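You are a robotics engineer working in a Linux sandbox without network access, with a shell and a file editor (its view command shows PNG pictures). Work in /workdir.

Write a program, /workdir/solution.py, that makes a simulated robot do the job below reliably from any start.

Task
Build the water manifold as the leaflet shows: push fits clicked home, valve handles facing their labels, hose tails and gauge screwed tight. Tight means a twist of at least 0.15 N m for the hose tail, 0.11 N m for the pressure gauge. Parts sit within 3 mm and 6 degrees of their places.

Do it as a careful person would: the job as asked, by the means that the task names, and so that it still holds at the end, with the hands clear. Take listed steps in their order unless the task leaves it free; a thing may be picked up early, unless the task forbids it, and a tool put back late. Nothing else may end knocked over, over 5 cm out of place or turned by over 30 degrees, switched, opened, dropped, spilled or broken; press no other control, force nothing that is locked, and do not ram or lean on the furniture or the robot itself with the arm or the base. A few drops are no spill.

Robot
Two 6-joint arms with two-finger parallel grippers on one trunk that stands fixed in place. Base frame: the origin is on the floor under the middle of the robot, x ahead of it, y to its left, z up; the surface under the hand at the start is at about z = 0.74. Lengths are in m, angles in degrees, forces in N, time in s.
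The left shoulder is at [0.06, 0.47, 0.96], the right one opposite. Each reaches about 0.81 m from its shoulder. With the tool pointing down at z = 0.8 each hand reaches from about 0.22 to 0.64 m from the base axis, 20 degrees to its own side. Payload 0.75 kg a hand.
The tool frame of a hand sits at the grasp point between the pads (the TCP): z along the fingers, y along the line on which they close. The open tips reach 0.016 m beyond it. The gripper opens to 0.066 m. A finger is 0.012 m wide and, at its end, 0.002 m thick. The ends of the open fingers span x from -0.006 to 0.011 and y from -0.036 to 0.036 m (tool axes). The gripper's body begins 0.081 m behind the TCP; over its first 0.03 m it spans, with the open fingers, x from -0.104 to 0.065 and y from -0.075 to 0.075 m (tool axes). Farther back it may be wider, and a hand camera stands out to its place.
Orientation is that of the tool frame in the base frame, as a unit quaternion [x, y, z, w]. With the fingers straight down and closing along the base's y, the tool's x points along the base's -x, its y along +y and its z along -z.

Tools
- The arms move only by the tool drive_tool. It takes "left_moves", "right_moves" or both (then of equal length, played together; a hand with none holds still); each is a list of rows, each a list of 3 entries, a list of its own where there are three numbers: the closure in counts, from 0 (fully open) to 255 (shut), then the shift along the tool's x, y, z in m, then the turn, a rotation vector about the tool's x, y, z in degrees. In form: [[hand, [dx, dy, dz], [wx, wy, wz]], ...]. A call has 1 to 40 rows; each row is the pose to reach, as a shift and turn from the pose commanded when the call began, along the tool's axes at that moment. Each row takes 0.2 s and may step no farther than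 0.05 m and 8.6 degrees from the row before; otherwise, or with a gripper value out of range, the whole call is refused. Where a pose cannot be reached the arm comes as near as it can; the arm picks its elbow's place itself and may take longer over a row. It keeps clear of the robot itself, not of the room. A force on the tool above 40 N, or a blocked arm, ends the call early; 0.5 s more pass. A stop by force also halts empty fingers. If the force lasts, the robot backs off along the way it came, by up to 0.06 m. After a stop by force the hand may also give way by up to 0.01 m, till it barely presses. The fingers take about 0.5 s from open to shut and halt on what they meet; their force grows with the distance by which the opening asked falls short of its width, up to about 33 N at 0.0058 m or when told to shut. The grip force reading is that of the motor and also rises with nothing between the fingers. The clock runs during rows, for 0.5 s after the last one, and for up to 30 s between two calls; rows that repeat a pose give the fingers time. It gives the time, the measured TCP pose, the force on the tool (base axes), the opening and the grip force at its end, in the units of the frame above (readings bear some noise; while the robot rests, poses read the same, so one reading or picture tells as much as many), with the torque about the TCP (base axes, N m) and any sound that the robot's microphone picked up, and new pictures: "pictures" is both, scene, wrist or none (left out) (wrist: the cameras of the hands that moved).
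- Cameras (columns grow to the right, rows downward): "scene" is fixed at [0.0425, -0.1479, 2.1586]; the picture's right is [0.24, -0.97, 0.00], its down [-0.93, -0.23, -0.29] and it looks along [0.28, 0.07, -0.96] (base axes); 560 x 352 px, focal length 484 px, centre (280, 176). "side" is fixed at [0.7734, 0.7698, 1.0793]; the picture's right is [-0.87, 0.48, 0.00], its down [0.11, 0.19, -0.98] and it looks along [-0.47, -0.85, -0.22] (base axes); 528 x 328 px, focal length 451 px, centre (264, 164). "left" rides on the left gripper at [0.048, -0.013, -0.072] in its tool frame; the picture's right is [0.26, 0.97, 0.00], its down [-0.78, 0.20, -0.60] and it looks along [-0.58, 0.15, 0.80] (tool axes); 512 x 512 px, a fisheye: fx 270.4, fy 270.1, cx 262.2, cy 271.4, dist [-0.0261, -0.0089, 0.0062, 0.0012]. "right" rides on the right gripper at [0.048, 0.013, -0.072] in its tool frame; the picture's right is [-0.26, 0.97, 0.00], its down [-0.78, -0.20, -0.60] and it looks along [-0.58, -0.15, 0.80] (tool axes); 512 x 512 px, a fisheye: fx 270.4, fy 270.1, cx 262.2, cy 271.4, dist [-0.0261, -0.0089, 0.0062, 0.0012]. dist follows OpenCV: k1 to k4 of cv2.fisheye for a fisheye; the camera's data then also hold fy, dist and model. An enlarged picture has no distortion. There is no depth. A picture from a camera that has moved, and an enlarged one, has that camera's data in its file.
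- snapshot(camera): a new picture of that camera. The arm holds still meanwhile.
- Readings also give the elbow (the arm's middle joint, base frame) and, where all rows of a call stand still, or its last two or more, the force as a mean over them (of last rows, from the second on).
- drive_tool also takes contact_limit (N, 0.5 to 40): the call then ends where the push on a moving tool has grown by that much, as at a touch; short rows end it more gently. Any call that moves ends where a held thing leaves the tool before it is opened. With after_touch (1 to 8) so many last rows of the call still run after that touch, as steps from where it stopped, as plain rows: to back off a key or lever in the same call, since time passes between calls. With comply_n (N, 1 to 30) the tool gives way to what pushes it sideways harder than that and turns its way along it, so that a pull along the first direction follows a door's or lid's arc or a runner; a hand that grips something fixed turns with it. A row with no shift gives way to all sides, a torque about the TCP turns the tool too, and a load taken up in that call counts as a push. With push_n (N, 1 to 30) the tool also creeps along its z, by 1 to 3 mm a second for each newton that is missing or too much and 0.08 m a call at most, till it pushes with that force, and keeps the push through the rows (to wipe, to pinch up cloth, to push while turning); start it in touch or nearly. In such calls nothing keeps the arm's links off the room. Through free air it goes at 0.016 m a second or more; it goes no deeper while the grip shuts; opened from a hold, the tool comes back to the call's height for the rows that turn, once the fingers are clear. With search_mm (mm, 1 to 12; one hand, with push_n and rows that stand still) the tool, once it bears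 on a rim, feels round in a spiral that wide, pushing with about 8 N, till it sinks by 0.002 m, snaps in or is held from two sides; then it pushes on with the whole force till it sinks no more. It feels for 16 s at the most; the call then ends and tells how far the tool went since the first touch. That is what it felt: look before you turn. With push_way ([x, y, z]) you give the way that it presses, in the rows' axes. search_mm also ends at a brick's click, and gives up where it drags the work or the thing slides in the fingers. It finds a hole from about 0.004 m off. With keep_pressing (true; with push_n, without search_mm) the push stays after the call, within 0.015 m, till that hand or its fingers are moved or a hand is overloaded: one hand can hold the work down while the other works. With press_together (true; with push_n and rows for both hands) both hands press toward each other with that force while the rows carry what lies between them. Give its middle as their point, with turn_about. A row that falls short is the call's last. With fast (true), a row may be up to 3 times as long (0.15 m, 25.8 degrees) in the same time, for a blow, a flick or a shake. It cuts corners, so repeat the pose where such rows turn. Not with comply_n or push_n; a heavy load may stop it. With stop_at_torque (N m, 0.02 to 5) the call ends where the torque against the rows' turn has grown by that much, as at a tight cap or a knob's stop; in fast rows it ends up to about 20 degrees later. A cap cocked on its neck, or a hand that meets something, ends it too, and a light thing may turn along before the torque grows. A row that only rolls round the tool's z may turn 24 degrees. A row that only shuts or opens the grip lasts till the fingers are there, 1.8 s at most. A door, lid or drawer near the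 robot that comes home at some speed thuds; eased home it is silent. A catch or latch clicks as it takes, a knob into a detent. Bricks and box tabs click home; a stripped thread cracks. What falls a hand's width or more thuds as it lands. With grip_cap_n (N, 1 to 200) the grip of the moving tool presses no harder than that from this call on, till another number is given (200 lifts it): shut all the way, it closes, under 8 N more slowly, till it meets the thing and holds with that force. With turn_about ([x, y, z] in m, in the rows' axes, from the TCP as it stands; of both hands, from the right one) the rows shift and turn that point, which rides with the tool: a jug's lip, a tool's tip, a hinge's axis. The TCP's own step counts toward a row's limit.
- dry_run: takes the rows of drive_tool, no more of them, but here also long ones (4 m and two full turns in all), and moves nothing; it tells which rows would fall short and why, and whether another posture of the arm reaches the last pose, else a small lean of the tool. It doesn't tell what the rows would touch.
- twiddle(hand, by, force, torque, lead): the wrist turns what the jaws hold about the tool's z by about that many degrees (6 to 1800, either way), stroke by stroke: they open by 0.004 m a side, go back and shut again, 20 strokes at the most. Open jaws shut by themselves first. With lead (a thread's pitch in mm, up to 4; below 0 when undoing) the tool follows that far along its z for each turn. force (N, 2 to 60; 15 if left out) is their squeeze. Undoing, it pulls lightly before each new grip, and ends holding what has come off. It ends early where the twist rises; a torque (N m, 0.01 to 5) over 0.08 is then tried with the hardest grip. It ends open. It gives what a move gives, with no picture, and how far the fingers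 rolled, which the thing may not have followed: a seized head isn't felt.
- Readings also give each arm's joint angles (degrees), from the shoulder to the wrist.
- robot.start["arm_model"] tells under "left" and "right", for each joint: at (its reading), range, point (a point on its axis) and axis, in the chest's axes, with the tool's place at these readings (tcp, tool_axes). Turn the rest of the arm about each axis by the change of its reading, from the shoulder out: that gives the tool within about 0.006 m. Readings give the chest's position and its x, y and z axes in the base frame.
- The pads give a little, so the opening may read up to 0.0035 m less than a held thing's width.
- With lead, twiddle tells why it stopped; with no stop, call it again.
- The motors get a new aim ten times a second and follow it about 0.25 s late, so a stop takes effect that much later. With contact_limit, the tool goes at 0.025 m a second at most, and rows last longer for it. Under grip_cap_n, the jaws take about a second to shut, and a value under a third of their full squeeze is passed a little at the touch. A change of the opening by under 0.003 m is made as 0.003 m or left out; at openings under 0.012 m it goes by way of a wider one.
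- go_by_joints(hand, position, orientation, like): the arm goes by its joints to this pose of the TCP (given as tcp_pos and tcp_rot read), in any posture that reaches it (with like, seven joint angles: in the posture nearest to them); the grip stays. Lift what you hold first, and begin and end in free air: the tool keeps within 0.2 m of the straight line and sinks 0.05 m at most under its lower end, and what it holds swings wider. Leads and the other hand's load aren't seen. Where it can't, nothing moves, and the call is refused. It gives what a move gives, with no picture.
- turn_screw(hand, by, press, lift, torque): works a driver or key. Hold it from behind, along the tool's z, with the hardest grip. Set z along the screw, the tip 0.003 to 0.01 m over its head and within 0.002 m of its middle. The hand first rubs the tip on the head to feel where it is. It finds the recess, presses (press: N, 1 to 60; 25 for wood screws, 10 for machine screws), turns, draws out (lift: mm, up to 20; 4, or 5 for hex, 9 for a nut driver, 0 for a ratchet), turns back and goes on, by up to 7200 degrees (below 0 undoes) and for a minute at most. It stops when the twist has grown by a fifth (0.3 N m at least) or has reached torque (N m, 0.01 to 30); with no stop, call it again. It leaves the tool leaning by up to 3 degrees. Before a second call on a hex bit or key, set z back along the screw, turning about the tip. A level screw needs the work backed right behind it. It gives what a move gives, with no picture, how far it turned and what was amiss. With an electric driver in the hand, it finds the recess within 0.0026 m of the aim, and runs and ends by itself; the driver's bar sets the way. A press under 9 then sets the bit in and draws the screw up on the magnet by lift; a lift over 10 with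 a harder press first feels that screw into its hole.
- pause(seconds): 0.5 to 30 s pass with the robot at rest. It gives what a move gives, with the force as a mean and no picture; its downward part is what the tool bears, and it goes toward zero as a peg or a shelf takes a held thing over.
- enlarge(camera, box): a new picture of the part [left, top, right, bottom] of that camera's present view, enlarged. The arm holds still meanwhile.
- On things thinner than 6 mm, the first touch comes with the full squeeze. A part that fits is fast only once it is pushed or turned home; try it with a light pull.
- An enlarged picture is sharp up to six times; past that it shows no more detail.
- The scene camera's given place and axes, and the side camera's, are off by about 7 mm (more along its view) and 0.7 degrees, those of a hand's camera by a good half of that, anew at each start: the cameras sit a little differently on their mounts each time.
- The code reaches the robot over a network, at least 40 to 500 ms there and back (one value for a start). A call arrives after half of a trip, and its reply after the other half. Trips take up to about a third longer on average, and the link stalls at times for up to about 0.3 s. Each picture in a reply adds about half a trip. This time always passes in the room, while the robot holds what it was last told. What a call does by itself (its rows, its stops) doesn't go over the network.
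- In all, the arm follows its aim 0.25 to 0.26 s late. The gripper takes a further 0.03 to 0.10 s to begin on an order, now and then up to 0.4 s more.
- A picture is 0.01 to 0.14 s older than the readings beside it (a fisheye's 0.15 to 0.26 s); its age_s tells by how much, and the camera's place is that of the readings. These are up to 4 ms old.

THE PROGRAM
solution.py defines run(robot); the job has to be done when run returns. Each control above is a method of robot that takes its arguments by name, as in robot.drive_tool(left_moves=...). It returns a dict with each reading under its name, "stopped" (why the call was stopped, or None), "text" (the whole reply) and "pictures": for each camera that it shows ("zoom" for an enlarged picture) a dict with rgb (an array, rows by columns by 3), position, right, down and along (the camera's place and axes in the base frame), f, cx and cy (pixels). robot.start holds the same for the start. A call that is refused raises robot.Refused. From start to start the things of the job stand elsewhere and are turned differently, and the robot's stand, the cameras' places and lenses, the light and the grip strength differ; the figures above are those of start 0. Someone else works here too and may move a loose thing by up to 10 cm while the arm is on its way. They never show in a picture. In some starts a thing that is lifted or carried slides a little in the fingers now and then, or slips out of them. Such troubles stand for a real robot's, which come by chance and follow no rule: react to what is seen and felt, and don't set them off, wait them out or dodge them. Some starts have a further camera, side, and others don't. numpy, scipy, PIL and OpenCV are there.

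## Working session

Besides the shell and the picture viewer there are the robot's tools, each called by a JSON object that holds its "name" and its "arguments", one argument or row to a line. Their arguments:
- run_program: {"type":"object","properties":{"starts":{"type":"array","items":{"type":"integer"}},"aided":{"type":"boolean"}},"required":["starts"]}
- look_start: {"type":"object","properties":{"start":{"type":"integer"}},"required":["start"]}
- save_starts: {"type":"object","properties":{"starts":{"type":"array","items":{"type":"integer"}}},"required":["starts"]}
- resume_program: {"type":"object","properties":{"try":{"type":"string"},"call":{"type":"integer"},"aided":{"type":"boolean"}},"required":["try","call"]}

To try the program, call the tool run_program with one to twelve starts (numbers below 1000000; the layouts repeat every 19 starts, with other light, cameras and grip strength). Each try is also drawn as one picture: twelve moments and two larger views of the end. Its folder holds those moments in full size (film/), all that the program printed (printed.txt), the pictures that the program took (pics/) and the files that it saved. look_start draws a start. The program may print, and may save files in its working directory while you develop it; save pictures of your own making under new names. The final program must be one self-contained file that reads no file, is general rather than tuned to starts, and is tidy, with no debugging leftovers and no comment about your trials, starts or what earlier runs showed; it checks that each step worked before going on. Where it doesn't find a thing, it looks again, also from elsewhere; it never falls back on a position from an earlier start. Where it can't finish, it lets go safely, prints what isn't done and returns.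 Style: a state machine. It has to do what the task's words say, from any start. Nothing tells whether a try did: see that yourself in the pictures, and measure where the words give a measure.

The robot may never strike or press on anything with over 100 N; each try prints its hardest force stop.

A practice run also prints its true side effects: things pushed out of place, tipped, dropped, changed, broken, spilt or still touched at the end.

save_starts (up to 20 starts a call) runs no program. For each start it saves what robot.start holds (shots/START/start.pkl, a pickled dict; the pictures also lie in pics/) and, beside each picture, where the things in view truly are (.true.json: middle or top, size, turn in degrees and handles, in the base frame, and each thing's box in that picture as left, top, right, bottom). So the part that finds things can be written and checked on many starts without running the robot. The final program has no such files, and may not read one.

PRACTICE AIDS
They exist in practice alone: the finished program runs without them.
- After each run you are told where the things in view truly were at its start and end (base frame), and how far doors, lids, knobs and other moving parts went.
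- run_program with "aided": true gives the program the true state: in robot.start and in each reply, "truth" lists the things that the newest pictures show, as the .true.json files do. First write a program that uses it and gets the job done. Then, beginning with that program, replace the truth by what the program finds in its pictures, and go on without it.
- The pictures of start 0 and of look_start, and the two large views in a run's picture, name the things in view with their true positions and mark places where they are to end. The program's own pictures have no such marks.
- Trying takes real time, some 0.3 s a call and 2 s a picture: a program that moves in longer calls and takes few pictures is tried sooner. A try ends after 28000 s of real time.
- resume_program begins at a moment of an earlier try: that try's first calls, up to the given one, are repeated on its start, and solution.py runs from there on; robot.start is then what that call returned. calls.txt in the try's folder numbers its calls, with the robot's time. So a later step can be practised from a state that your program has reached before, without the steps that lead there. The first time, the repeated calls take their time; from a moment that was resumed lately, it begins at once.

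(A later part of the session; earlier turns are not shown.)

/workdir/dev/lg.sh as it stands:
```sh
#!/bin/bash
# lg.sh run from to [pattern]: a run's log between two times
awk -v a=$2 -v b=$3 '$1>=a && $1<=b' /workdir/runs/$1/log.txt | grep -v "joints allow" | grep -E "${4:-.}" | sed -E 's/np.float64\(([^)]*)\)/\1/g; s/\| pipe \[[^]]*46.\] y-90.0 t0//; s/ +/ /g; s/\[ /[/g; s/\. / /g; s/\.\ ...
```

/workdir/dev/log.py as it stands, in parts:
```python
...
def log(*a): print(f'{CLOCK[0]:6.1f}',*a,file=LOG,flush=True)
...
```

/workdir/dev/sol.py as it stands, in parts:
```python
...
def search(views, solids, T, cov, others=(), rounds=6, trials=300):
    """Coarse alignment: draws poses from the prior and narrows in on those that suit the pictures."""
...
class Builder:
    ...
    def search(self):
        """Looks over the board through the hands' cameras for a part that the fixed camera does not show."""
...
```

```bash
cd /workdir && cat dev/x7.py | head -70; grep -n "" runs/021_start2/log.txt | sed -E 's/np.float64\(([^)]*)\)/\1/g; s/ +/ /g' | grep -vE "look|shift|joints allow" | tail -50 | cut -c1-200
```

```text
def run(robot):
    arms=[Arm(robot,s,shift(0.49,0,0.74)) for s in('left','right')]
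    for a in arms: a.go(PARKED); log(a.q)
    rep=robot.snapshot(camera='scene'); view=View(rep['pictures']['scene']); seen=find_board(view)
    big=stitched_view(robot,'scene',view,seen)
    pickle.dump(dict(truth=rep['truth']),open('log.pkl','wb'))
191: 513.7 stroke left lean 15.0 w 0.015 a -121.04305178200491 [ 47. 42. 50. -14. 83. 68.]
192: 523.3 truth total 929 F3 lim None stop False got -121/-121 tz -0.01 0.05 Fz 1 -4 q6 -0.27 | washer [ 11. 128. 161.] y-79.0 t0 | valve [ 3. 128. 130.] y-96.0 t0 | tail [ 11. 127. 177.] y138.0 t0 |
194: 531.7 reach miss [ 1. -0.8 -0.3] [-0.02 -0.08 -0.03 0.02 -0. -0.07]
195: 531.7 stroke left lean 15.0 w 0.015 a -105 [ 47. 39. 56. -13. 76. 53.]
196: 534.1 truth step -5 got -5.3 tz 0.07 Fz 3 q6 0.21 | washer [ 12. 128. 161.] y-79.0 t1 | valve [ 3. 128. 130.] y-96.0 t1 | tail [ 12. 128. 177.] y133.0 t1 | pipe [-1. 0. 46.] y-90.0 t0
197: 535.5 truth step -10 got -10.1 tz 0.02 Fz 4 q6 -0.02 | washer [ 12. 128. 161.] y-79.0 t0 | valve [ 3. 128. 130.] y-96.0 t0 | tail [ 12. 128. 177.] y128.0 t0 | pipe [-1. 0. 46.] y-90.0 t0
198: 536.8 truth step -15 got -14.8 tz 0.06 Fz 3 q6 -0.45 | washer [ 12. 128. 161.] y-79.0 t0 | valve [ 3. 128. 130.] y-96.0 t0 | tail [ 12. 128. 177.] y123.0 t0 | pipe [-1. 0. 46.] y-90.0 t0
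199: 538.1 truth step -20 got -20.0 tz 0.01 Fz 3 q6 -0.25 | washer [ 12. 128. 161.] y-79.0 t0 | valve [ 3. 128. 130.] y-96.0 t0 | tail [ 12. 128. 177.] y118.0 t0 | pipe [-1. 0. 46.] y-90.0 t0
200: 539.4 truth step -25 got -25.0 tz 0.03 Fz 2 q6 -0.44 | washer [ 12. 127. 161.] y-79.0 t0 | valve [ 3. 128. 130.] y-96.0 t0 | tail [ 12. 127. 177.] y113.0 t0 | pipe [-1. 0. 46.] y-90.0 t0
201: 540.7 truth step -30 got -29.9 tz 0.09 Fz 2 q6 -0.35 | washer [ 12. 127. 161.] y-79.0 t0 | valve [ 3. 128. 130.] y-96.0 t0 | tail [ 12. 127. 177.] y109.0 t0 | pipe [-1. 0. 46.] y-90.0 t0
202: 542.0 truth step -35 got -34.9 tz 0.02 Fz 3 q6 -0.46 | washer [ 12. 128. 161.] y-79.0 t0 | valve [ 3. 128. 130.] y-96.0 t0 | tail [ 12. 127. 177.] y104.0 t0 | pipe [-1. 0. 46.] y-90.0 t0
203: 543.3 truth step -40 got -40.0 tz 0.02 Fz 2 q6 -0.06 | washer [ 12. 127. 161.] y-79.0 t0 | valve [ 3. 128. 130.] y-96.0 t0 | tail [ 12. 127. 177.] y99.0 t0 | pipe [-1. 0. 46.] y-90.0 t0
204: 544.6 truth step -45 got -45.2 tz 0.01 Fz 3 q6 0.03 | washer [ 12. 127. 161.] y-79.0 t0 | valve [ 3. 128. 130.] y-96.0 t0 | tail [ 12. 127. 177.] y94.0 t0 | pipe [-1. 0. 46.] y-90.0 t0
205: 545.9 truth step -50 got -49.7 tz 0.04 Fz 1 q6 -0.71 | washer [ 11. 127. 161.] y-79.0 t0 | valve [ 3. 128. 130.] y-96.0 t0 | tail [ 12. 127. 177.] y89.0 t0 | pipe [-1. 0. 46.] y-90.0 t0
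206: 547.2 truth step -55 got -55.0 tz 0.03 Fz 4 q6 -0.27 | washer [ 12. 127. 161.] y-79.0 t0 | valve [ 3. 128. 130.] y-96.0 t0 | tail [ 12. 127. 177.] y84.0 t0 | pipe [-1. 0. 46.] y-90.0 t0
207: 548.5 truth step -60 got -59.9 tz 0.05 Fz 1 q6 -0.45 | washer [ 12. 127. 161.] y-79.0 t0 | valve [ 3. 128. 130.] y-96.0 t0 | tail [ 12. 127. 177.] y79.0 t0 | pipe [-1. 0. 46.] y-90.0 t0
208: 549.8 truth step -65 got -64.8 tz 0.02 Fz -0 q6 -0.57 | washer [ 12. 127. 161.] y-79.0 t0 | valve [ 3. 128. 130.] y-96.0 t0 | tail [ 12. 127. 177.] y75.0 t0 | pipe [-1. 0. 46.] y-90.0 t0
209: 551.1 truth step -70 got -70.3 tz 0.05 Fz 1 q6 0.15 | washer [ 11. 127. 161.] y-79.0 t0 | valve [ 3. 128. 130.] y-96.0 t0 | tail [ 11. 127. 177.] y69.0 t0 | pipe [-1. 0. 46.] y-90.0 t0
210: 552.4 truth step -75 got -74.5 tz 0.05 Fz 0 q6 -0.77 | washer [ 11. 128. 161.] y-79.0 t0 | valve [ 3. 128. 130.] y-96.0 t0 | tail [ 11. 128. 177.] y65.0 t0 | pipe [-1. 0. 46.] y-90.0 t0
211: 553.7 truth step -80 got -79.2 tz 0.18 Fz 0 q6 -1.20 | washer [ 11. 128. 161.] y-80.0 t0 | valve [ 3. 129. 130.] y-97.0 t0 | tail [ 11. 128. 177.] y62.0 t0 | pipe [-1. 0. 46.] y-90.0 t0
212: 555.1 truth step -85 got -84.8 tz 0.09 Fz 0 q6 -0.58 | washer [ 11. 128. 161.] y-82.0 t0 | valve [ 3. 129. 130.] y-99.0 t0 | tail [ 11. 127. 177.] y57.0 t0 | pipe [-1. 0. 46.] y-90.0 t0
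213: 556.4 truth step -90 got -89.5 tz 0.16 Fz -0 q6 -0.81 | washer [ 11. 128. 161.] y-85.0 t0 | valve [ 3. 129. 130.] y-102.0 t0 | tail [ 11. 128. 177.] y53.0 t0 | pipe [-1. 0. 46.] y-90.0 t0
214: 557.7 truth step -95 got -94.7 tz 0.06 Fz 0 q6 -0.41 | washer [ 11. 128. 161.] y-86.0 t1 | valve [ 3. 130. 130.] y-103.0 t1 | tail [ 11. 128. 177.] y48.0 t1 | pipe [-1. 0. 46.] y-90.0 t0
215: 559.0 truth step -100 got -99.7 tz 0.08 Fz 0 q6 -0.45 | washer [ 11. 128. 161.] y-86.0 t0 | valve [ 3. 129. 130.] y-103.0 t0 | tail [ 11. 128. 177.] y43.0 t0 | pipe [-1. 0. 46.] y-90.0 t0
216: 560.3 truth step -105 got -105.1 tz 0.04 Fz 0 q6 -0.11 | washer [ 11. 128. 161.] y-86.0 t0 | valve [ 3. 129. 130.] y-103.0 t0 | tail [ 11. 128. 177.] y37.0 t0 | pipe [-1. 0. 46.] y-90.0 t0
217: 564.4 truth F3 lim None stop False got -105/-105 tz 0.04 0.04 Fz -0 0 q6 -0.11 | washer [ 11. 128. 161.] y-86.0 t0 | valve [ 3. 130. 130.] y-103.0 t0 | tail [ 11. 128. 177.] y37.0 t0 | pipe [-1. 
219: 572.7 reach miss [-0.6 -0.4 -0.1] [ 0.15 0.13 -0.09 0.05 0.05 0.01]
220: 572.7 stroke left lean 15.0 w 0.036000000000000004 a -30 [45. 36. 66. -7. 64. 21.]
221: 577.8 truth step -5 got -4.9 tz 0.06 Fz 12 q6 -0.11 | washer [ 12. 129. 161.] y-86.0 t1 | valve [ 3. 130. 130.] y-103.0 t1 | tail [ 12. 129. 177.] y33.0 t1 | pipe [-1. 0. 46.] y-90.0 t0
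222: 579.1 truth step -10 got -9.0 tz 0.20 Fz 12 q6 -1.34 | washer [ 11. 129. 161.] y-90.0 t1 | valve [ 3. 131. 130.] y-107.0 t1 | tail [ 11. 129. 177.] y29.0 t1 | pipe [-1. 0. 46.] y-90.0 t0
223: 580.4 truth step -15 got -14.1 tz 0.23 Fz 13 q6 -1.16 | washer [ 11. 129. 161.] y-95.0 t1 | valve [ 4. 131. 130.] y-112.0 t1 | tail [ 11. 129. 177.] y24.0 t1 | pipe [-1. 0. 46.] y-90.0 t0
224: 581.7 truth step -20 got -19.1 tz 0.19 Fz 16 q6 -1.17 | washer [ 12. 128. 161.] y-100.0 t0 | valve [ 4. 132. 130.] y-117.0 t0 | tail [ 12. 128. 177.] y19.0 t0 | pipe [-1. 0. 46.] y-90.0 t0
225: 583.0 truth step -25 got -23.9 tz 0.21 Fz 14 q6 -1.27 | washer [ 11. 129. 161.] y-105.0 t0 | valve [ 4. 133. 130.] y-121.0 t0 | tail [ 11. 129. 177.] y15.0 t0 | pipe [-1. 0. 46.] y-90.0 t0
226: 584.3 truth step -30 got -28.8 tz 0.22 Fz 14 q6 -1.45 | washer [ 11. 129. 161.] y-110.0 t0 | valve [ 5. 133. 130.] y-126.0 t0 | tail [ 11. 128. 177.] y10.0 t0 | pipe [-1. 0. 46.] y-90.0 t0
227: 588.4 truth F22 lim None stop False got -29/-30 tz -0.06 0.22 Fz 16 14 q6 -1.45 | washer [ 11. 128. 161.] y-110.0 t0 | valve [ 5. 133. 130.] y-126.0 t0 | tail [ 11. 128. 177.] y10.0 t0 | pipe [-1
229: 593.4 reach miss [0. 0.3 0.5] [ 0.04 0.22 -0.16 0.01 0.14 0. ]
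230: 593.4 stroke left lean 15.0 w 0.036000000000000004 a 60 [ 42. 35. 67. 3. 62. -15.]
231: 595.9 truth step 5 got 4.7 tz -0.05 Fz -3 q6 0.39 | washer [ 11. 129. 161.] y-106.0 t1 | valve [ 4. 133. 130.] y-123.0 t1 | tail [ 10. 129. 177.] y14.0 t1 | pipe [-1. 0. 46.] y-90.0 t0
232: 597.2 truth step 10 got 9.8 tz -0.05 Fz 1 q6 0.24 | washer [ 11. 129. 161.] y-103.0 t1 | valve [ 4. 132. 130.] y-119.0 t1 | tail [ 10. 129. 177.] y19.0 t1 | pipe [-1. 1. 46.] y-90.0 t0
233: 598.5 truth step 15 got 14.6 tz 0.00 Fz -5 q6 0.63 | washer [ 11. 129. 161.] y-99.0 t1 | valve [ 4. 132. 131.] y-116.0 t1 | tail [ 10. 129. 177.] y24.0 t1 | pipe [-1. 1. 46.] y-90.0 t0
234: 599.8 truth step 20 got 20.0 tz -0.05 Fz 0 q6 0.20 | washer [ 11. 128. 161.] y-99.0 t1 | valve [ 4. 132. 131.] y-116.0 t1 | tail [ 10. 128. 177.] y29.0 t1 | pipe [-1. 1. 46.] y-90.0 t0
235: 601.1 truth step 25 got 25.0 tz -0.02 Fz 1 q6 0.06 | washer [ 10. 128. 161.] y-99.0 t1 | valve [ 3. 132. 130.] y-116.0 t1 | tail [ 10. 128. 177.] y34.0 t1 | pipe [-1. 1. 46.] y-90.0 t0
236: 602.4 truth step 30 got 30.0 tz 0.03 Fz 1 q6 0.02 | washer [ 10. 128. 161.] y-99.0 t1 | valve [ 3. 132. 130.] y-116.0 t1 | tail [ 10. 128. 177.] y40.0 t1 | pipe [-1. 1. 46.] y-90.0 t0
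237: 603.7 truth step 35 got 34.8 tz -0.02 Fz 1 q6 0.38 | washer [ 10. 128. 161.] y-99.0 t1 | valve [ 4. 132. 130.] y-116.0 t1 | tail [ 10. 128. 177.] y44.0 t1 | pipe [-1. 1. 46.] y-90.0 t0
238: 605.0 truth step 40 got 40.1 tz 0.00 Fz 0 q6 0.06 | washer [ 10. 128. 161.] y-99.0 t1 | valve [ 3. 132. 130.] y-116.0 t1 | tail [ 10. 128. 177.] y50.0 t1 | pipe [-1. 1. 46.] y-90.0 t0
239: 606.3 truth step 45 got 44.9 tz -0.01 Fz 2 q6 0.33 | washer [ 11. 128. 161.] y-99.0 t1 | valve [ 4. 132. 130.] y-116.0 t1 | tail [ 10. 128. 177.] y54.0 t1 | pipe [-1. 0. 46.] y-90.0 t0
240: 607.6 truth step 50 got 49.9 tz 0.00 Fz 2 q6 0.35 | washer [ 11. 128. 161.] y-99.0 t1 | valve [ 4. 131. 130.] y-115.0 t1 | tail [ 11. 128. 177.] y59.0 t1 | pipe [-1. 0. 46.] y-90.0 t0
241: 608.9 truth step 55 got 54.9 tz -0.06 Fz 2 q6 0.29 | washer [ 11. 128. 161.] y-99.0 t1 | valve [ 4. 131. 130.] y-115.0 t1 | tail [ 10. 128. 177.] y64.0 t1 | pipe [-1. 0. 46.] y-90.0 t0
242: 610.2 truth step 60 got 60.0 tz -0.05 Fz 1 q6 0.26 | washer [ 11. 128. 161.] y-98.0 t1 | valve [ 4. 132. 130.] y-115.0 t1 | tail [ 10. 128. 177.] y69.0 t1 | pipe [-1. 0. 46.] y-90.0 t0
243: 614.2 truth F3 lim None stop False got 60/60 tz -0.03 -0.05 Fz 5 1 q6 0.26 | washer [ 11. 128. 161.] y-99.0 t1 | valve [ 4. 132. 130.] y-115.0 t1 | tail [ 10. 128. 177.] y70.0 t1 | pipe [-1. 0. 4
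```

```bash
cd /workdir && cat > dev/thr.py <<'EOF'
"""thr.py RUN...: the relative turn of each tail on its valve, stroke by stroke (last ones)"""
import sys,re
for run in sys.argv[1:]:
    L=open(f'/workdir/runs/{run}/log.txt').read().splitlines(); rel=None; last=''; shown=0
    for l in L:
        if '## fit hose' in l or '## fit pres' in l: rel=None; shown=0; print(run,l.strip())
        if 'turned' in l and ' of ' in l: last=re.sub(r'\s+',' ',l); last=re.sub(r' \[.*','',last)
        if 'TROUBLE' in l and rel is not None and shown<9: print('     ',l.strip()[:90])
        t=re.search(r'(?:tail|gauge) \[([^\]]*)\] y(-?\d+) t(\d+)',l); v=re.search(r'(?:valve|adaptor) \[[^\]]*\] y(-?\d+)',l)
        if 'truth' in l and t and v and float(t[1].split()[2])>100:
            d=int(v[1])-int(t[2]); tot=re.search(r'total (-?\d+)',l)
            if rel is None: rel=0; prev=d; print('      start z',t[1].split()[2],'valve',v[1],'tail',t[2]); continue
            rel+=(d-prev+100)%360-100; prev=d
            if tot and rel>1040 and shown<9: shown+=1; print('     ',last,'| count',tot[1],'rel',rel,'valve',v[1],'t',t[3])
EOF
python dev/thr.py 024_start2 024_start6 024_start8
```

```text
024_start2 542.2 ## fit hose tail on the yellow valve
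      start z 218. valve 3 tail 185
       699.4 turned -125.8 of -125.5 F9 False tz -0.11 0.11 Fz -0 1 | count 1070 rel 1070 valve 1 t 1
       719.0 turned -57.8 of -58.0 F28 False tz 0.13 0.05 Fz 23 13 | count 1128 rel 1129 valve 1 t 3
       740.2 turned -56.2 of -58.0 F28 True tz -0.14 -0.03 Fz 12 3 | count 1184 rel 1145 valve -39 t 0
       756.8 turned -18.6 of -20.0 F28 False tz 0.05 0.29 Fz 16 14 | count 1203 rel 1145 valve -58 t 0
       780.1 turned -56.8 of -58.0 F28 False tz -0.07 0.21 Fz 18 12 | count 1260 rel 1146 valve 252 t 1
       794.2 turned -17.2 of -58.0 F28 True tz -0.04 -0.18 Fz 14 -4 | count 1277 rel 1146 valve 235 t 0
       810.3 turned -18.4 of -20.0 F28 False tz -0.03 0.26 Fz 13 12 | count 1295 rel 1145 valve 216 t 0
       822.9 turned -15.7 of -58.0 F28 True tz -0.06 -0.16 Fz 17 -4 | count 1311 rel 1145 valve 202 t 1
       835.6 turned -8.3 of -20.0 F28 True tz -0.18 -0.15 Fz 16 0 | count 1319 rel 1145 valve 194 t 1
024_start2 918.9 ## fit hose tail on the blue valve
      start z 200. valve 2 tail 180
      1073.3 turned -110.5 of -110.0 F9 False tz -0.02 0.09 Fz -0 3 | count 1071 rel 1066 valve -2 t 1
      1095.0 turned -58.1 of -58.0 F28 False tz -0.06 0.04 Fz 21 13 | count 1129 rel 1125 valve -2 t 1
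      1116.5 turned -57.1 of -58.0 F28 False tz 0.01 0.21 Fz 13 12 | count 1186 rel 1130 valve -55 t 1
      1138.3 turned -57.2 of -58.0 F28 False tz -0.08 0.21 Fz 14 12 | count 1243 rel 1129 valve 248 t 1
      1157.2 turned -57.3 of -58.0 F28 False tz 0.08 0.22 Fz 15 12 | count 1300 rel 1129 valve 191 t 1
      1177.6 turned -57.1 of -58.0 F28 False tz 0.11 0.19 Fz 26 14 | count 1357 rel 1129 valve 134 t 0
      1198.8 turned -57.2 of -58.0 F28 False tz -0.03 0.19 Fz 10 11 | count 1414 rel 1129 valve 83 t 6
      1205.6 TROUBLE the fingers did not close on the hose tail
      1234.4 turned -57.0 of -58.0 F28 False tz 0.09 0.16 Fz 23 19 | count 1471 rel 1127 valve 49 t 2
      1240.2 TROUBLE its thread does not take
      1256.5 TROUBLE its thread does not take
024_start2 1274.6 ## fit hose tail on the red valve
      start z 183. valve 3 tail 262
      1411.3 turned -149.9 of -150.0 F9 False tz -0.08 0.06 Fz 1 1 | count 1049 rel 1050 valve 1 t 1
      1422.9 turned -21.0 of -21.1 F9 False tz 0.08 0.05 Fz 3 7 | count 1070 rel 1071 valve 1 t 1
      1445.2 turned -58.0 of -58.0 F28 False tz -0.04 0.03 Fz 18 14 | count 1128 rel 1129 valve 1 t 0
      1457.7 turned -18.5 of -58.0 F28 True tz 0.01 -0.01 Fz 10 2 | count 1146 rel 1143 valve -3 t 0
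      1468.2 turned -5.9 of -20.0 F28 True tz -0.08 -0.03 Fz 19 3 | count 1152 rel 1144 valve -7 t 0
      1503.4 TROUBLE its thread does not take
      1519.0 TROUBLE its thread does not take
      1533.8 TROUBLE its thread does not take
      1549.7 TROUBLE its thread does not take
      1565.8 TROUBLE its thread does not take
      1581.7 TROUBLE its thread does not take
      1598.2 TROUBLE its thread does not take
      1615.3 TROUBLE its thread does not take
      1631.0 TROUBLE its thread does not take
024_start6 655.2 ## fit hose tail on the yellow valve
      start z 223. valve 2 tail -23
      682.1 TROUBLE it does not sit in its place
      701.5 TROUBLE the hose tail is not where it was seen
      721.1 TROUBLE the hose tail is not where it was seen
      738.5 TROUBLE the hose tail is not where it was seen
      757.1 TROUBLE the hose tail is not where it was seen
      778.0 TROUBLE the hose tail is not where it was seen
024_start6 803.1 ## fit hose tail on the red valve
      start z 183. valve 2 tail -85
       941.5 turned -110.7 of -110.9 F9 False tz 0.01 0.03 Fz -0 4 | count 1070 rel 1069 valve 0 t 1
       964.4 turned -57.5 of -58.0 F28 False tz 0.01 0.06 Fz 17 19 | count 1127 rel 1127 valve 0 t 0
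       976.0 turned -3.5 of -58.0 F28 True tz 0.02 -0.10 Fz 18 4 | count 1131 rel 1129 valve -2 t 0
       985.5 turned -0.1 of -20.0 F28 True tz 0.03 -0.07 Fz 14 3 | count 1131 rel 1129 valve -3 t 0
      992.4 TROUBLE it jams before it is home
      1030.6 turned -56.2 of -58.0 F28 False tz 0.03 0.24 Fz 24 15 | count 1187 rel 1129 valve -6 t 0
      1051.7 turned -56.8 of -58.0 F28 False tz 0.05 0.22 Fz 10 16 | count 1244 rel 1130 valve -19 t 1
      1066.1 turned -14.2 of -58.0 F28 True tz 0.04 -0.05 Fz 8 3 | count 1258 rel 1130 valve -20 t 1
      1081.6 turned -18.5 of -20.0 F28 False tz -0.04 0.13 Fz 22 17 | count 1276 rel 1130 valve -21 t 0
      1100.2 turned -34.1 of -58.0 F28 True tz 0.01 -0.10 Fz 12 3 | count 1311 rel 1130 valve -35 t 0
024_start6 1282.0 ## fit hose tail on the yellow valve
      start z 218. valve 3 tail 210
      1464.5 turned -78.0 of -78.1 F9 False tz -0.00 0.07 Fz 4 5 | count 1070 rel 1065 valve -1 t 1
      1481.6 turned -21.3 of -58.0 F28 True tz -0.11 0.03 Fz 21 1 | count 1091 rel 1085 valve -2 t 1
      1496.0 turned -13.9 of -20.0 F28 True tz -0.04 -0.13 Fz 14 0 | count 1105 rel 1094 valve -7 t 1
      1511.7 turned -18.1 of -20.0 F28 False tz -0.06 0.23 Fz 12 12 | count 1123 rel 1094 valve -18 t 2
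      1523.9 turned -10.2 of -58.0 F28 True tz -0.03 -0.19 Fz 6 0 | count 1133 rel 1094 valve -28 t 2
      1533.1 turned -0.8 of -20.0 F28 True tz -0.09 -0.02 Fz 10 3 | count 1134 rel 1094 valve -30 t 1
      1570.8 TROUBLE the hose tail is not where it was seen
024_start6 1598.0 ## fit hose tail on the blue valve
      start z 200. valve 2 tail 48
      1749.2 turned -150.2 of -150.0 F9 False tz -0.09 0.05 Fz -0 -0 | count 1052 rel 1049 valve 0 t 1
      1762.1 turned -17.6 of -18.1 F9 False tz -0.00 0.09 Fz 1 5 | count 1070 rel 1067 valve 0 t 0
      1780.1 turned -57.6 of -58.0 F28 False tz 0.02 0.01 Fz 12 12 | count 1127 rel 1124 valve -1 t 0
      1800.7 turned -56.8 of -58.0 F28 False tz -0.06 0.22 Fz 9 13 | count 1184 rel 1143 valve -39 t 0
      1815.2 turned -10.4 of -58.0 F28 True tz -0.01 -0.08 Fz 13 -4 | count 1194 rel 1142 valve -49 t 2
      1824.5 turned -1.5 of -20.0 F28 True tz 0.02 -0.01 Fz 21 1 | count 1196 rel 1143 valve -50 t 0
      1865.3 TROUBLE its thread does not take
      1888.5 TROUBLE its thread does not take
      1908.5 TROUBLE its thread does not take
      1929.2 TROUBLE its thread does not take
      1951.3 TROUBLE its thread does not take
      1972.7 TROUBLE its thread does not take
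      1994.5 TROUBLE its thread does not take
      2018.1 TROUBLE its thread does not take
      2040.6 TROUBLE its thread does not take
024_start8 612.6 ## fit hose tail on the yellow valve
      start z 218. valve 2 tail 204
       763.9 turned -109.2 of -109.1 F9 False tz 0.06 0.08 Fz 1 1 | count 1070 rel 1069 valve -1 t 1
       783.3 turned -57.7 of -58.0 F28 False tz -0.12 0.05 Fz 18 12 | count 1128 rel 1126 valve -1 t 0
       805.1 turned -57.5 of -58.0 F28 False tz -0.13 0.20 Fz 20 13 | count 1185 rel 1145 valve -40 t 1
       830.3 turned -56.6 of -58.0 F28 False tz 0.07 0.23 Fz 21 14 | count 1242 rel 1144 valve 263 t 0
       841.0 turned -3.1 of -58.0 F28 True tz 0.00 -0.19 Fz 17 -3 | count 1245 rel 1145 valve 260 t 0
       855.7 turned -18.9 of -20.0 F28 False tz 0.06 0.33 Fz 14 15 | count 1264 rel 1145 valve 241 t 0
       877.5 turned -56.9 of -58.0 F28 False tz 0.07 0.23 Fz 24 16 | count 1321 rel 1144 valve 188 t 3
       889.4 turned -5.9 of -58.0 F28 True tz 0.17 -0.03 Fz 22 -3 | count 1327 rel 1148 valve 187 t 4
       897.1 turned -1.0 of -20.0 F28 True tz 0.01 -0.05 Fz 23 -4 | count 1328 rel 1150 valve 190 t 4
024_start8 1021.4 ## fit hose tail on the blue valve
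      start z 202. valve 1 tail -62
      1185.9 turned -116.5 of -117.5 F9 False tz -0.01 0.12 Fz 0 2 | count 1069 rel 1070 valve -2 t 3
      1204.7 turned -56.7 of -58.0 F28 False tz 0.07 0.08 Fz 22 14 | count 1126 rel 1127 valve -3 t 2
      1222.7 turned -44.7 of -58.0 F28 True tz 0.06 -0.05 Fz 13 -1 | count 1170 rel 1145 valve -31 t 4
      1238.1 turned -18.6 of -20.0 F28 False tz -0.05 0.27 Fz 18 14 | count 1189 rel 1145 valve -44 t 4
      1260.8 turned -56.1 of -58.0 F28 False tz 0.05 0.17 Fz 19 13 | count 1245 rel 1145 valve 261 t 4
      1273.1 turned -7.7 of -58.0 F28 True tz -0.06 -0.13 Fz 17 -1 | count 1253 rel 1145 valve 253 t 4
      1290.0 turned -18.5 of -20.0 F28 False tz -0.05 0.24 Fz 17 14 | count 1271 rel 1145 valve 234 t 4
      1347.1 TROUBLE it jams before it is home
      1368.6 TROUBLE the left arm was stopped in row 9 (left hand): the held thing left the tool
      1404.1 turned -56.6 of -58.0 F28 False tz -0.02 0.32 Fz 18 16 | count 1399 rel 1145 valve 156 t 3
      1419.2 turned -20.6 of -58.0 F28 True tz -0.08 -0.27 Fz 18 4 | count 1420 rel 1145 valve 154 t 3
024_start8 1494.6 ## fit hose tail on the red valve
      start z 186. valve 0 tail 182
      1621.6 turned -111.4 of -111.4 F9 False tz 0.03 0.03 Fz 2 3 | count 1070 rel 1066 valve 3 t 1
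      1641.2 turned -57.7 of -58.0 F28 False tz 0.01 0.07 Fz 19 17 | count 1128 rel 1127 valve 3 t 4
      1652.5 turned -8.3 of -58.0 F28 True tz 0.00 -0.02 Fz 14 2 | count 1136 rel 1129 valve -3 t 4
      1661.2 turned -2.7 of -20.0 F28 True tz 0.02 0.01 Fz 10 2 | count 1139 rel 1129 valve -4 t 3
      1666.9 TROUBLE it jams before it is home
      1689.3 turned -12.7 of -58.0 F28 True tz -0.03 0.02 Fz 18 2 | count 1151 rel 1130 valve -5 t 4
      1702.7 turned -18.1 of -20.0 F28 False tz 0.03 0.26 Fz 19 21 | count 1169 rel 1130 valve -15 t 3
      1715.7 turned -17.4 of -58.0 F28 True tz -0.01 -0.03 Fz 22 4 | count 1187 rel 1130 valve -18 t 3
      1728.6 turned -18.5 of -20.0 F28 False tz 0.10 0.18 Fz 17 18 | count 1205 rel 1130 valve -21 t 3
      1741.2 turned -20.9 of -58.0 F28 True tz 0.01 -0.16 Fz 22 3 | count 1226 rel 1131 valve -24 t 3
```

```bash
cd /workdir && grep -E "TROUBLE|## drop" runs/024_start5/log.txt | head -6; bash dev/lg.sh 024_start5 560 665 "leg|locate|held|pick|offered|lowered|carrier|standing|truth|again|found|TROUBLE" 200 | tail -32
```

```text
 521.0 ## drop_in strainer washer on the red valve
 558.0 ## drop_in strainer washer on the blue valve
 596.8 ## drop_in strainer washer on the yellow valve
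 625.5 TROUBLE it does not sit in its place
 645.9 TROUBLE the strainer washer is not where it was seen
 689.7 TROUBLE the fingers did not close on the strainer washer
 566.5 carrier 0.76 [0 -0.2]
 571.7 offered [-1.4 0.3 7.9] [0 0.5 -0.2] F [-0 -0.3 -2.2] T [-0.07 -0.07 0.05]
 573.2 lowered [1.9 0.9 2.6] [0.1 -0.4 -0.2] F [1.3 -0.2 1 ] T [0.02 0.1 -0.01]
 576.8 standing strainer washer 0.83 0.57 [1.1 0.4 1.2] [1.1 0.3 -0.1] 4.99
 576.8 truth | washer [13 43 178] y-28 t0 | valve [3 43 147] y2 t0 mine [12 42 177]
 576.8 == leg strainer washer 4.3 right True [-130 -321 21] [12 -42 192]
 576.8 ## pick strainer washer on the yellow valve
 585.8 locate strainer washer [(1.34, 0.8)] 0.53 [0.3 0.4 -0.4] [0.9 0.7 -0 ]
 585.8 truth | washer [-130 -321 21] y101 t0 mine [-130 -321 21]
 594.7 pick strainer washer right width 0.024 0.0193 2.5
 596.8 held strainer washer 0.43 323 [1.1 0.3 -0.3] [0.4 0.3 -0.1]
 596.8 held strainer washer 0.44 322 [1.1 0.3 -0.3] [0.4 0.3 -0.1]
 607.0 held strainer washer 0.64 309 [0.4 0.3 -1.4] [0.2 1.8 -0 ]
 607.0 held strainer washer 0.64 310 [0.5 0.3 -1.5] [0.2 1.9 0.2]
 607.0 carrier 0.75 [-0 -0.2]
 612.3 offered [0 0.7 8.5] [0.1 -0.1 0.1] F [6.6 7.5 0.2] T [-0.06 0.09 0 ]
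 613.8 lowered [1.2 1.8 5.7] [0.6 -0.4 -0.1] F [1.2 2.2 4.6] T [0.01 0.14 0 ]
 617.7 standing strainer washer 0.27 0.41 [0.1 -1 4.1] [0.6 -0.1 -0.1] 5.0
 617.7 truth | washer [12 -43 201] y32 t27 | valve [4 -42 165] y2 t0 mine [12 -42 195]
 625.5 standing strainer washer 0.28 0.32 [0.7 -1.7 3.3] [1.4 -0.4 0 ] 5.0
 625.5 truth | washer [12 -43 201] y32 t27 | valve [4 -42 165] y2 t0 mine [12 -42 195]
 625.5 TROUBLE it does not sit in its place
 630.8 found hose tail 259 0.56 0.71 [-197 -121 19]
 630.8 found strainer washer 32 0.61 0.22 [-237 416 10]
 630.8 == leg strainer washer 6.2 left True [-237 416 10] [12 -42 192]
 630.8 ## pick strainer washer on the yellow valve
 645.9 locate strainer washer [(-0.05, 0.19)] -0.14 [2.2 6.5 -0.2] [0.2 3.5 0.3]
 645.9 again [(0.26, 0.13), (0.13, 0.19), (-0.03, 0.22)] 0.15 [19.9 -15.7 -1.1] [-0.5 -63.5 2.1]
 645.9 TROUBLE the strainer washer is not where it was seen
 651.5 found strainer washer 32 0.61 0.22 [-237 496 10]
 651.5 == leg strainer washer 7.7 left True [-237 496 10] [12 -42 192]
 651.5 ## pick strainer washer on the yellow valve
```

```bash
cd /workdir && for s in 0 2 5 6 8; do echo "== $s"; awk '/## drop_in/{p=1} /## secure|TROUBLE/{p=0} p' runs/024_start$s/log.txt | grep -E "held|lowered|standing|truth" | sed -E 's/np.float64\(([^)]*)\)/\1/g; s/ +/ /g; s/\[ /[/g; s/\. / /g; s/\.\]/]/g; s/ F \[.*//; s/\| valve.*//; s/strainer washer//' | cut -c1-110; done
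```

```text
== 0
 415.1 held  0.59 235 [-0.2 -0.1 0.5] [-0 -0.3 -0.1]
 415.1 held  0.32 157 [-2.6 0.4 -2.3] [-0.5 17.8 0.4]
 418.4 lowered [0.1 0 2 ] [-0.1 -0 -0.2]
 421.4 standing  0.77 0.3 [-0.8 -1.2 1.2] [-0.7 -0.4 0.1] 2.22
 421.4 truth | washer [12 128 161] y212 t0 
 444.5 held  0.58 290 [-0.4 -0.1 1 ] [0.3 -1.7 -0.1]
 444.5 held  0.58 291 [-0.4 -0.1 1.1] [0.3 -1.8 -0 ]
 447.2 lowered [0 0.1 -0.9] [0.3 0 0.2]
 450.2 standing  0.73 0.36 [-0 -0.3 1.4] [0.1 -0 1.2] 3.12
 450.2 truth | washer [13 43 178] y182 t0 
 472.4 held  0.65 308 [0 0 0.1] [0.1 0 -0.5]
 472.4 held  0.66 308 [0 0 0.2] [0.1 0 -0.5]
 475.4 lowered [1.3 0.1 1.8] [0.1 -0.4 0.2]
 478.4 standing  0.76 0.6 [0.6 -0.3 0.7] [-0.3 0.1 0 ] 5.0
 478.4 truth | washer [13 -42 196] y160 t0 
== 2
 458.9 held  0.67 167 [0 -0.1 0 ] [0.1 -0.1 -0 ]
 458.9 held  0.66 165 [-0.8 -0.1 1.8] [-0.1 -0.9 0.1]
 463.9 lowered [-2.4 1.6 3.2] [0.5 0.2 0.2]
 467.8 standing  0.72 0.33 [-0.4 -0.3 0.9] [0.8 -0.8 2.5] 2.8
 467.8 truth | washer [11 127 161] y145 t0 
 487.5 held  0.68 299 [-0 0.1 0.1] [0.6 -0.1 -0.5]
 487.5 held  0.68 299 [-0 0 0.1] [0.6 -0.2 -0.5]
 492.1 lowered [0.4 -0.6 2.2] [0.1 -0 0.1]
 495.6 standing  0.86 0.35 [0.1 -0.5 0.4] [0.4 -0.5 -0.1] 4.99
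 495.6 truth | washer [11 42 178] y201 t1 
 519.0 held  0.57 296 [0.3 0.1 -0.3] [2.7 -2 -0.3]
 519.0 held  0.57 297 [0.3 0.1 -0.3] [2.7 -2 -0.2]
 523.9 lowered [0.5 0.2 -0.6] [0.1 0.1 -0.4]
 527.0 standing  0.77 0.29 [0.7 0.2 1.3] [-0.4 -1.4 -0 ] 5.0
 527.0 truth | washer [11 -42 196] y161 t1 
== 5
 532.8 held  0.6 302 [-0.1 0 0.1] [0.3 0.2 -0.4]
 532.8 held  0.61 302 [-0.1 0.1 0.1] [0.3 0.2 -0.4]
 537.3 lowered [1.7 -0.3 0.7] [0 -0.3 -0.1]
 540.7 standing  0.89 0.43 [1.1 -0.2 1.5] [-0.9 0.3 0 ] 5.0
 540.7 truth | washer [13 128 161] y33 t0 
 566.5 held  0.53 301 [0.1 -0.2 -0.3] [-0.7 0.7 0.3]
 566.5 held  0.52 301 [0.1 -0.2 -0.3] [-0.7 0.7 0.3]
 573.2 lowered [1.9 0.9 2.6] [0.1 -0.4 -0.2]
 576.8 standing  0.83 0.57 [1.1 0.4 1.2] [1.1 0.3 -0.1] 4.99
 576.8 truth | washer [13 43 178] y-28 t0 
 607.0 held  0.64 309 [0.4 0.3 -1.4] [0.2 1.8 -0 ]
 607.0 held  0.64 310 [0.5 0.3 -1.5] [0.2 1.9 0.2]
 613.8 lowered [1.2 1.8 5.7] [0.6 -0.4 -0.1]
 617.7 standing  0.27 0.41 [0.1 -1 4.1] [0.6 -0.1 -0.1] 5.0
 617.7 truth | washer [12 -43 201] y32 t27 
 625.5 standing  0.28 0.32 [0.7 -1.7 3.3] [1.4 -0.4 0 ] 5.0
 625.5 truth | washer [12 -43 201] y32 t27 
== 6
 536.1 held  0.63 318 [-0 0 0] [0.1 0 -0.1]
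 536.1 held  0.63 318 [-0 0.1 -0 ] [0.1 0 -0.1]
 542.4 lowered [-0.4 -1.6 1.1] [-0 0 -0.3]
 545.9 standing  0.63 0.32 [-0.7 -0.7 0.8] [0.9 0.4 -0 ] 5.0
 545.9 truth | washer [11 126 161] y203 t1 
 567.7 held  0.61 316 [0 0 0] [0.2 -0 -0.1]
 567.7 held  0.61 316 [0 0 0] [0.1 0 -0.1]
 573.9 lowered [-0.5 -1.3 0.1] [-0.2 0 0.2]
 577.4 standing  0.68 0.32 [-0.8 -0.4 1 ] [0.6 0.4 -0.1] 4.98
 577.4 truth | washer [11 42 178] y83 t0 
 628.8 held  0.64 162 [-0 -0.2 0.1] [0.7 -0.1 -0.7]
 628.8 held  0.62 154 [-2.7 -0.2 6.2] [-0.6 -2.6 0.5]
 635.4 lowered [1.9 -0 4.3] [0.4 -0.2 0 ]
 638.8 standing  0.43 0.23 [-0.9 -1.1 1.4] [1 -1.2 0.2] 5.0
 638.8 truth | washer [12 -43 202] y66 t36 
== 8
 526.8 held  0.58 256 [0.3 -0.1 -0.8] [-0.2 0.5 0.9]
 526.8 held  0.56 256 [0.3 -0.1 -0.8] [-0 0.5 0.7]
 531.1 lowered [2.8 1.9 1.9] [-0.1 -0.2 0.1]
 534.1 standing  0.7 0.49 [-0.1 1.6 1.7] [-0.5 -0.4 -0.1] 5.0
 534.1 truth | washer [12 127 161] y232 t1 
 556.5 held  0.75 214 [0 -0 0.2] [0.1 -0 -0.2]
 561.3 lowered [0.3 0.7 2.7] [0.1 -0.3 0 ]
 564.3 standing  0.72 0.42 [-0.9 -0.3 1.9] [-0 0.2 -1.2] 2.19
 564.3 truth | washer [12 43 178] y-31 t0 
 588.4 held  0.55 299 [0.7 0.4 -1.5] [1.7 0.4 -0.3]
 588.4 held  0.5 293 [1.6 0.4 -3.6] [0.9 1.9 -0.3]
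 593.5 lowered [0.9 0.1 1.1] [0.1 -0 -0.3]
 596.5 standing  0.57 0.3 [0.1 -0.1 1.3] [-0.1 -0.1 1.7] 3.67
 596.5 truth | washer [13 -43 196] y132 t0 
```

```bash
cd /workdir && bash dev/lg.sh 024_start2 690 760 "turned|truth|stroke" 220; echo;  bash dev/lg.sh 024_start8 850 900 "turned|truth|stroke" 220; bash dev/lg.sh 024_start8 900 1000 "board|look|TROUBLE|##" 120 | head -20
```

```text
 691.0 truth total 945 | washer [13 -42 196] y155 t1 | tail [11 -42 213] y-41 t1 | valve [4 -43 165] y1 t1 mine [12 -42 213]
 699.4 turned -125.8 of -125.5 F9 False tz -0.11 0.11 Fz -0 1 [1 1.1 -2.8] [-0.2 -0.3 -0 ] 0.0347
 706.2 truth total 1070 | washer [13 -43 196] y155 t1 | tail [12 -44 212] y193 t1 | valve [4 -43 165] y1 t1 mine [12 -42 212]
 719.0 turned -57.8 of -58.0 F28 False tz 0.13 0.05 Fz 23 13 [-0.4 0.3 2 ] [-0.1 0.3 -0 ] 0.0338
 723.9 truth total 1128 | washer [10 -44 196] y156 t3 | tail [10 -45 212] y134 t3 | valve [3 -43 166] y1 t3 mine [12 -42 212]
 740.2 turned -56.2 of -58.0 F28 True tz -0.14 -0.03 Fz 12 3 [2.4 -0.9 0.5] [0.6 -1.2 0 ] 0.0345
 743.9 truth total 1184 | washer [12 -42 196] y116 t0 | tail [12 -42 212] y78 t0 | valve [6 -38 165] y-39 t0 mine [12 -42 212]
 756.8 turned -18.6 of -20.0 F28 False tz 0.05 0.29 Fz 16 14 [0.2 -1.3 1.6] [0.4 -1 -0 ] 0.0347

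 855.7 turned -18.9 of -20.0 F28 False tz 0.06 0.33 Fz 14 15 [0 -1.2 -0.9] [-0.4 -1.2 -0 ] 0.034
 858.9 truth total 1264 | washer [12 -44 196] y9 t0 | tail [11 -43 212] y18 t0 | valve [16 -36 165] y241 t0 mine [12 -42 212]
 877.5 turned -56.9 of -58.0 F28 False tz 0.07 0.23 Fz 24 16 [0.8 -0.6 5.3] [0.9 -0.7 0 ] 0.0348
 882.1 truth total 1321 | washer [13 -41 196] y-44 t3 | tail [14 -40 212] y-34 t3 | valve [21 -40 166] y188 t3 mine [12 -42 212]
 889.4 turned -5.9 of -58.0 F28 True tz 0.17 -0.03 Fz 22 -3 [3.9 -11.3 0.8] [-1 -1.1 -0 ] 0.0323
 891.4 truth total 1327 | washer [14 -40 196] y-45 t4 | tail [15 -39 212] y-39 t4 | valve [21 -40 166] y187 t4 mine [12 -42 212]
 897.1 turned -1.0 of -20.0 F28 True tz 0.01 -0.05 Fz 23 -4 [4.7 -10.3 -1.8] [-1 -0.1 -0 ] 0.0323
 899.1 truth total 1328 | washer [14 -40 196] y-42 t4 | tail [16 -39 212] y-38 t4 | valve [22 -40 166] y190 t4 mine [12 -42 212]
 902.8 look right refine 0.88 963 [-0.1 -0.4 1.2] [0.1 0.3 -0 ]
 902.8 ## check_tight hose tail on the yellow valve
 910.8 look left refine 0.85 1062 [-0.7 0.7 0.6] [-0.2 0.3 -0.1]
 910.8 look left refine 0.85 1051 [-0.4 0.6 0.3] [-0.2 0.3 -0.1]
 918.1 look right refine 0.84 841 [-0.8 0.4 -0.8] [0.1 0.4 0.2]
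 931.0 look right refine 0.82 1022 [-0.3 -1.5 -0.5] [-0 0.4 0.2]
 936.8 look right refine 0.85 835 [0.2 -0.3 -1.2] [0.1 0.2 0.1]
 950.2 look right refine 0.83 1026 [-0.6 0.4 0.1] [0 0.4 0.1]
 956.3 look right refine 0.86 854 [-0.9 0.4 0.1] [0.1 0.4 0.1]
 959.1 TROUBLE something is in the way of the right hand
 959.1 ## recover hose tail on the yellow valve
 961.7 ## survey hose tail on the yellow valve
 964.3 board [0.47 0 ] [1.1 1 0 ] [0 0 -0.1]
 964.3 ## choose hose tail on the yellow valve
 964.3 ## secure hose tail on the yellow valve
 964.3 ## check_tight hose tail on the yellow valve
 971.8 look left refine 0.67 1061 [-5.6 -0.9 1.3] [-0.3 1.5 -0.1]
 971.8 look left refine 0.76 1031 [-6 -0.1 -1.4] [-0.3 2.1 -0.1]
 980.5 look right refine 0.68 866 [-2.8 2.5 1.3] [0.3 0.5 -0.3]
 995.1 look right refine 0.66 1186 [-0.3 -4 -1.8] [-0.4 0.2 0.1]
```

View /workdir/runs/024_start8/film.png

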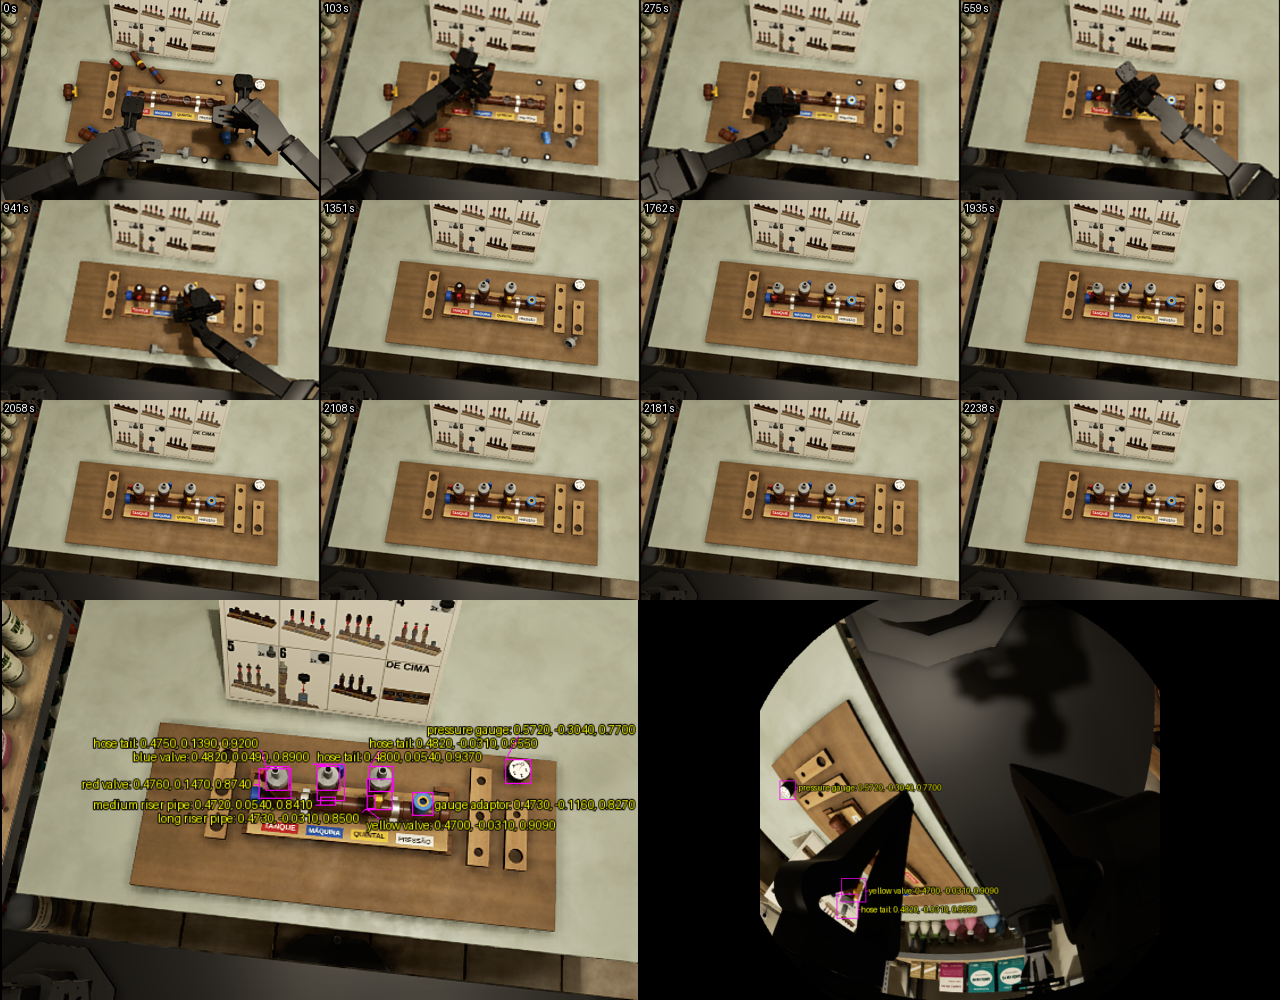

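```bash
cd /workdir && for s in 2 4; do t=$(grep -m1 "in the way" runs/024_start$s/log.txt | awk '{print $1}'); echo "== $s $t"; bash dev/lg.sh 024_start$s $(echo "$t-32"|bc) $(echo "$t+30"|bc) "" 170 | grep -vE "shift|path" | head -34; done
```

```text
== 2 401.5
 0.0 ## start red riser
 4.8 ## survey red riser
 4.8 board [0.47 -0.05] [0 0 0] [0 0 0]
 4.8 found red valve 1415 0.78 0.71 [7 364 31]
 4.8 found blue valve 1379 0.84 0.68 [-102 347 32]
 4.8 found yellow riser 1198 0.81 0.72 [-105 2 25]
 4.8 found yellow valve 1196 0.69 0.73 [-158 262 31]
 4.8 found red riser 1082 0.93 0.71 [99 382 24]
 4.8 found hose tail 843 0.9 0.76 [-83 -133 27]
 4.8 found pressure gauge 679 0.75 0.77 [184 -261 18]
 4.8 found hose tail 652 0.85 0.76 [-109 -183 27]
 4.8 found gauge adaptor 433 0.94 0.47 [-74 -286 34]
 4.8 found hose tail 389 0.76 0.65 [-174 -81 27]
 4.8 found strainer washer 293 0.98 0.63 [128 -229 21]
 4.8 found blue riser 286 0.72 0.44 [11 217 48]
 4.8 found strainer washer 266 0.95 0.62 [-111 -397 21]
 4.8 found strainer washer 221 0.93 0.55 [-47 -360 21]
 4.8 survey 14 missing []
 4.8 ## calibrate red riser
 22.7 mount left [0.99, 0.99, 0.99, 0.99, 0.99] [3.3 0.1 2.4] [-0.1 0.2 0.1]
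 22.7 look left align 0.81 879 [8.9 10.1 -2.2] [-0.2 0.4 4 ]
 26.0 look left align 0.84 1484 [2.8 -0.3 -0.3] [0.2 0.5 0.4]
 30.3 look left align 0.86 1266 [-0 1.6 0.4] [-0.4 -0.1 0.5]
 30.3 calibrated left [-0.16 -0.38 -0.14 -0.08 0.37 3.82]
 35.4 mount right [0.98, 0.98, 0.98, 0.98, 0.73] [3.7 -1.9 -5.7] [0.3 -0.1 -0.3]
 35.4 look right align 0.79 852 [5.7 14 -1.2] [0.6 -0.6 0.5]
 39.2 look right align 0.79 1626 [0.2 0.4 0.9] [0.3 0.3 -0.2]
 43.7 look right refine 0.81 1275 [-1.7 -0.2 1.2] [-0 0.1 0.1]
 43.7 calibrated right [0.31 -0.02 -0.29 0.96 0.5 -0.89]
 43.7 ## choose red riser
 43.7 CHECKPOINT 0 call 22
 43.7 == leg red riser 2.9 left True [99 382 24] [12 128 62]
 43.7 ## pick red riser
 53.1 look left refine 0.6 105 [-0.9 0.1 -1.2] [-0 -0 -0.1]
== 4 407.6
 0.0 ## start red riser
 4.9 ## survey red riser
 4.9 board [0.51 0.02] [0 -0 0] [0 0 0]
 4.9 found yellow riser 1689 0.92 0.77 [-113 266 25]
 4.9 found yellow valve 1688 0.84 0.75 [113 119 31]
 4.9 found blue valve 1542 0.85 0.79 [118 419 20]
 4.9 found red valve 1502 0.84 0.73 [155 290 29]
 4.9 found red riser 1290 0.96 0.79 [-3 448 12]
 4.9 found blue riser 1197 0.9 0.67 [-169 200 25]
 4.9 found hose tail 903 0.92 0.77 [-87 108 27]
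 4.9 found hose tail 883 0.92 0.77 [-137 -329 27]
 4.9 found gauge adaptor 874 0.97 0.73 [-102 -201 29]
 4.9 found hose tail 717 0.87 0.76 [-141 -74 27]
 4.9 found pressure gauge 312 0.71 0.5 [28 -376 33]
 4.9 found strainer washer 283 0.99 0.61 [26 -221 22]
 4.9 found strainer washer 264 0.93 0.63 [-49 -388 21]
 4.9 found strainer washer 249 0.97 0.56 [98 -166 21]
 4.9 survey 14 missing []
 4.9 ## calibrate red riser
 23.7 mount left [1.0, 1.0, 1.0, 1.0, 1.0] [-0.6 0.2 6.9] [0 -0.1 -0.1]
 23.7 look left align 0.79 667 [-15.6 -7 3.3] [-1.4 -0.7 -0 ]
 27.1 look left align 0.74 1555 [1.7 -3.1 -0.1] [0.8 -0.3 -0.1]
 31.4 look left align 0.78 1260 [-2.3 -0.2 2.8] [0.3 0 0.1]
 31.4 calibrated left [-0.94 -0.32 0.36 2.51 -0.41 -2.72]
 36.6 mount right [1.0, 1.0, 1.0, 1.0, 1.0] [-3.8 -0.3 -1 ] [-0.1 -0 0.2]
 36.6 look right align 0.81 940 [-1.8 -4.7 -2.2] [-2.3 -1.4 2 ]
 39.8 look right align 0.83 1600 [-0.2 2 1 ] [0.4 0.2 -0.3]
 44.1 look right refine 0.84 1310 [0.2 -0.3 0.8] [0.1 0.3 0 ]
 44.1 calibrated right [0.75 -0.19 0.27 -1.25 2.5 -0.26]
 44.1 ## choose red riser
 44.1 CHECKPOINT 0 call 23
 44.1 == leg red riser 2.9 left True [-3 448 12] [12 128 62]
 44.1 ## pick red riser
 52.8 look left refine 0.66 139 [1.2 1.5 -0.2] [-0.4 0 0 ]bash: bc: command not found
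bash: bc: command not found
bash: bc: command not found
bash: bc: command not found
```

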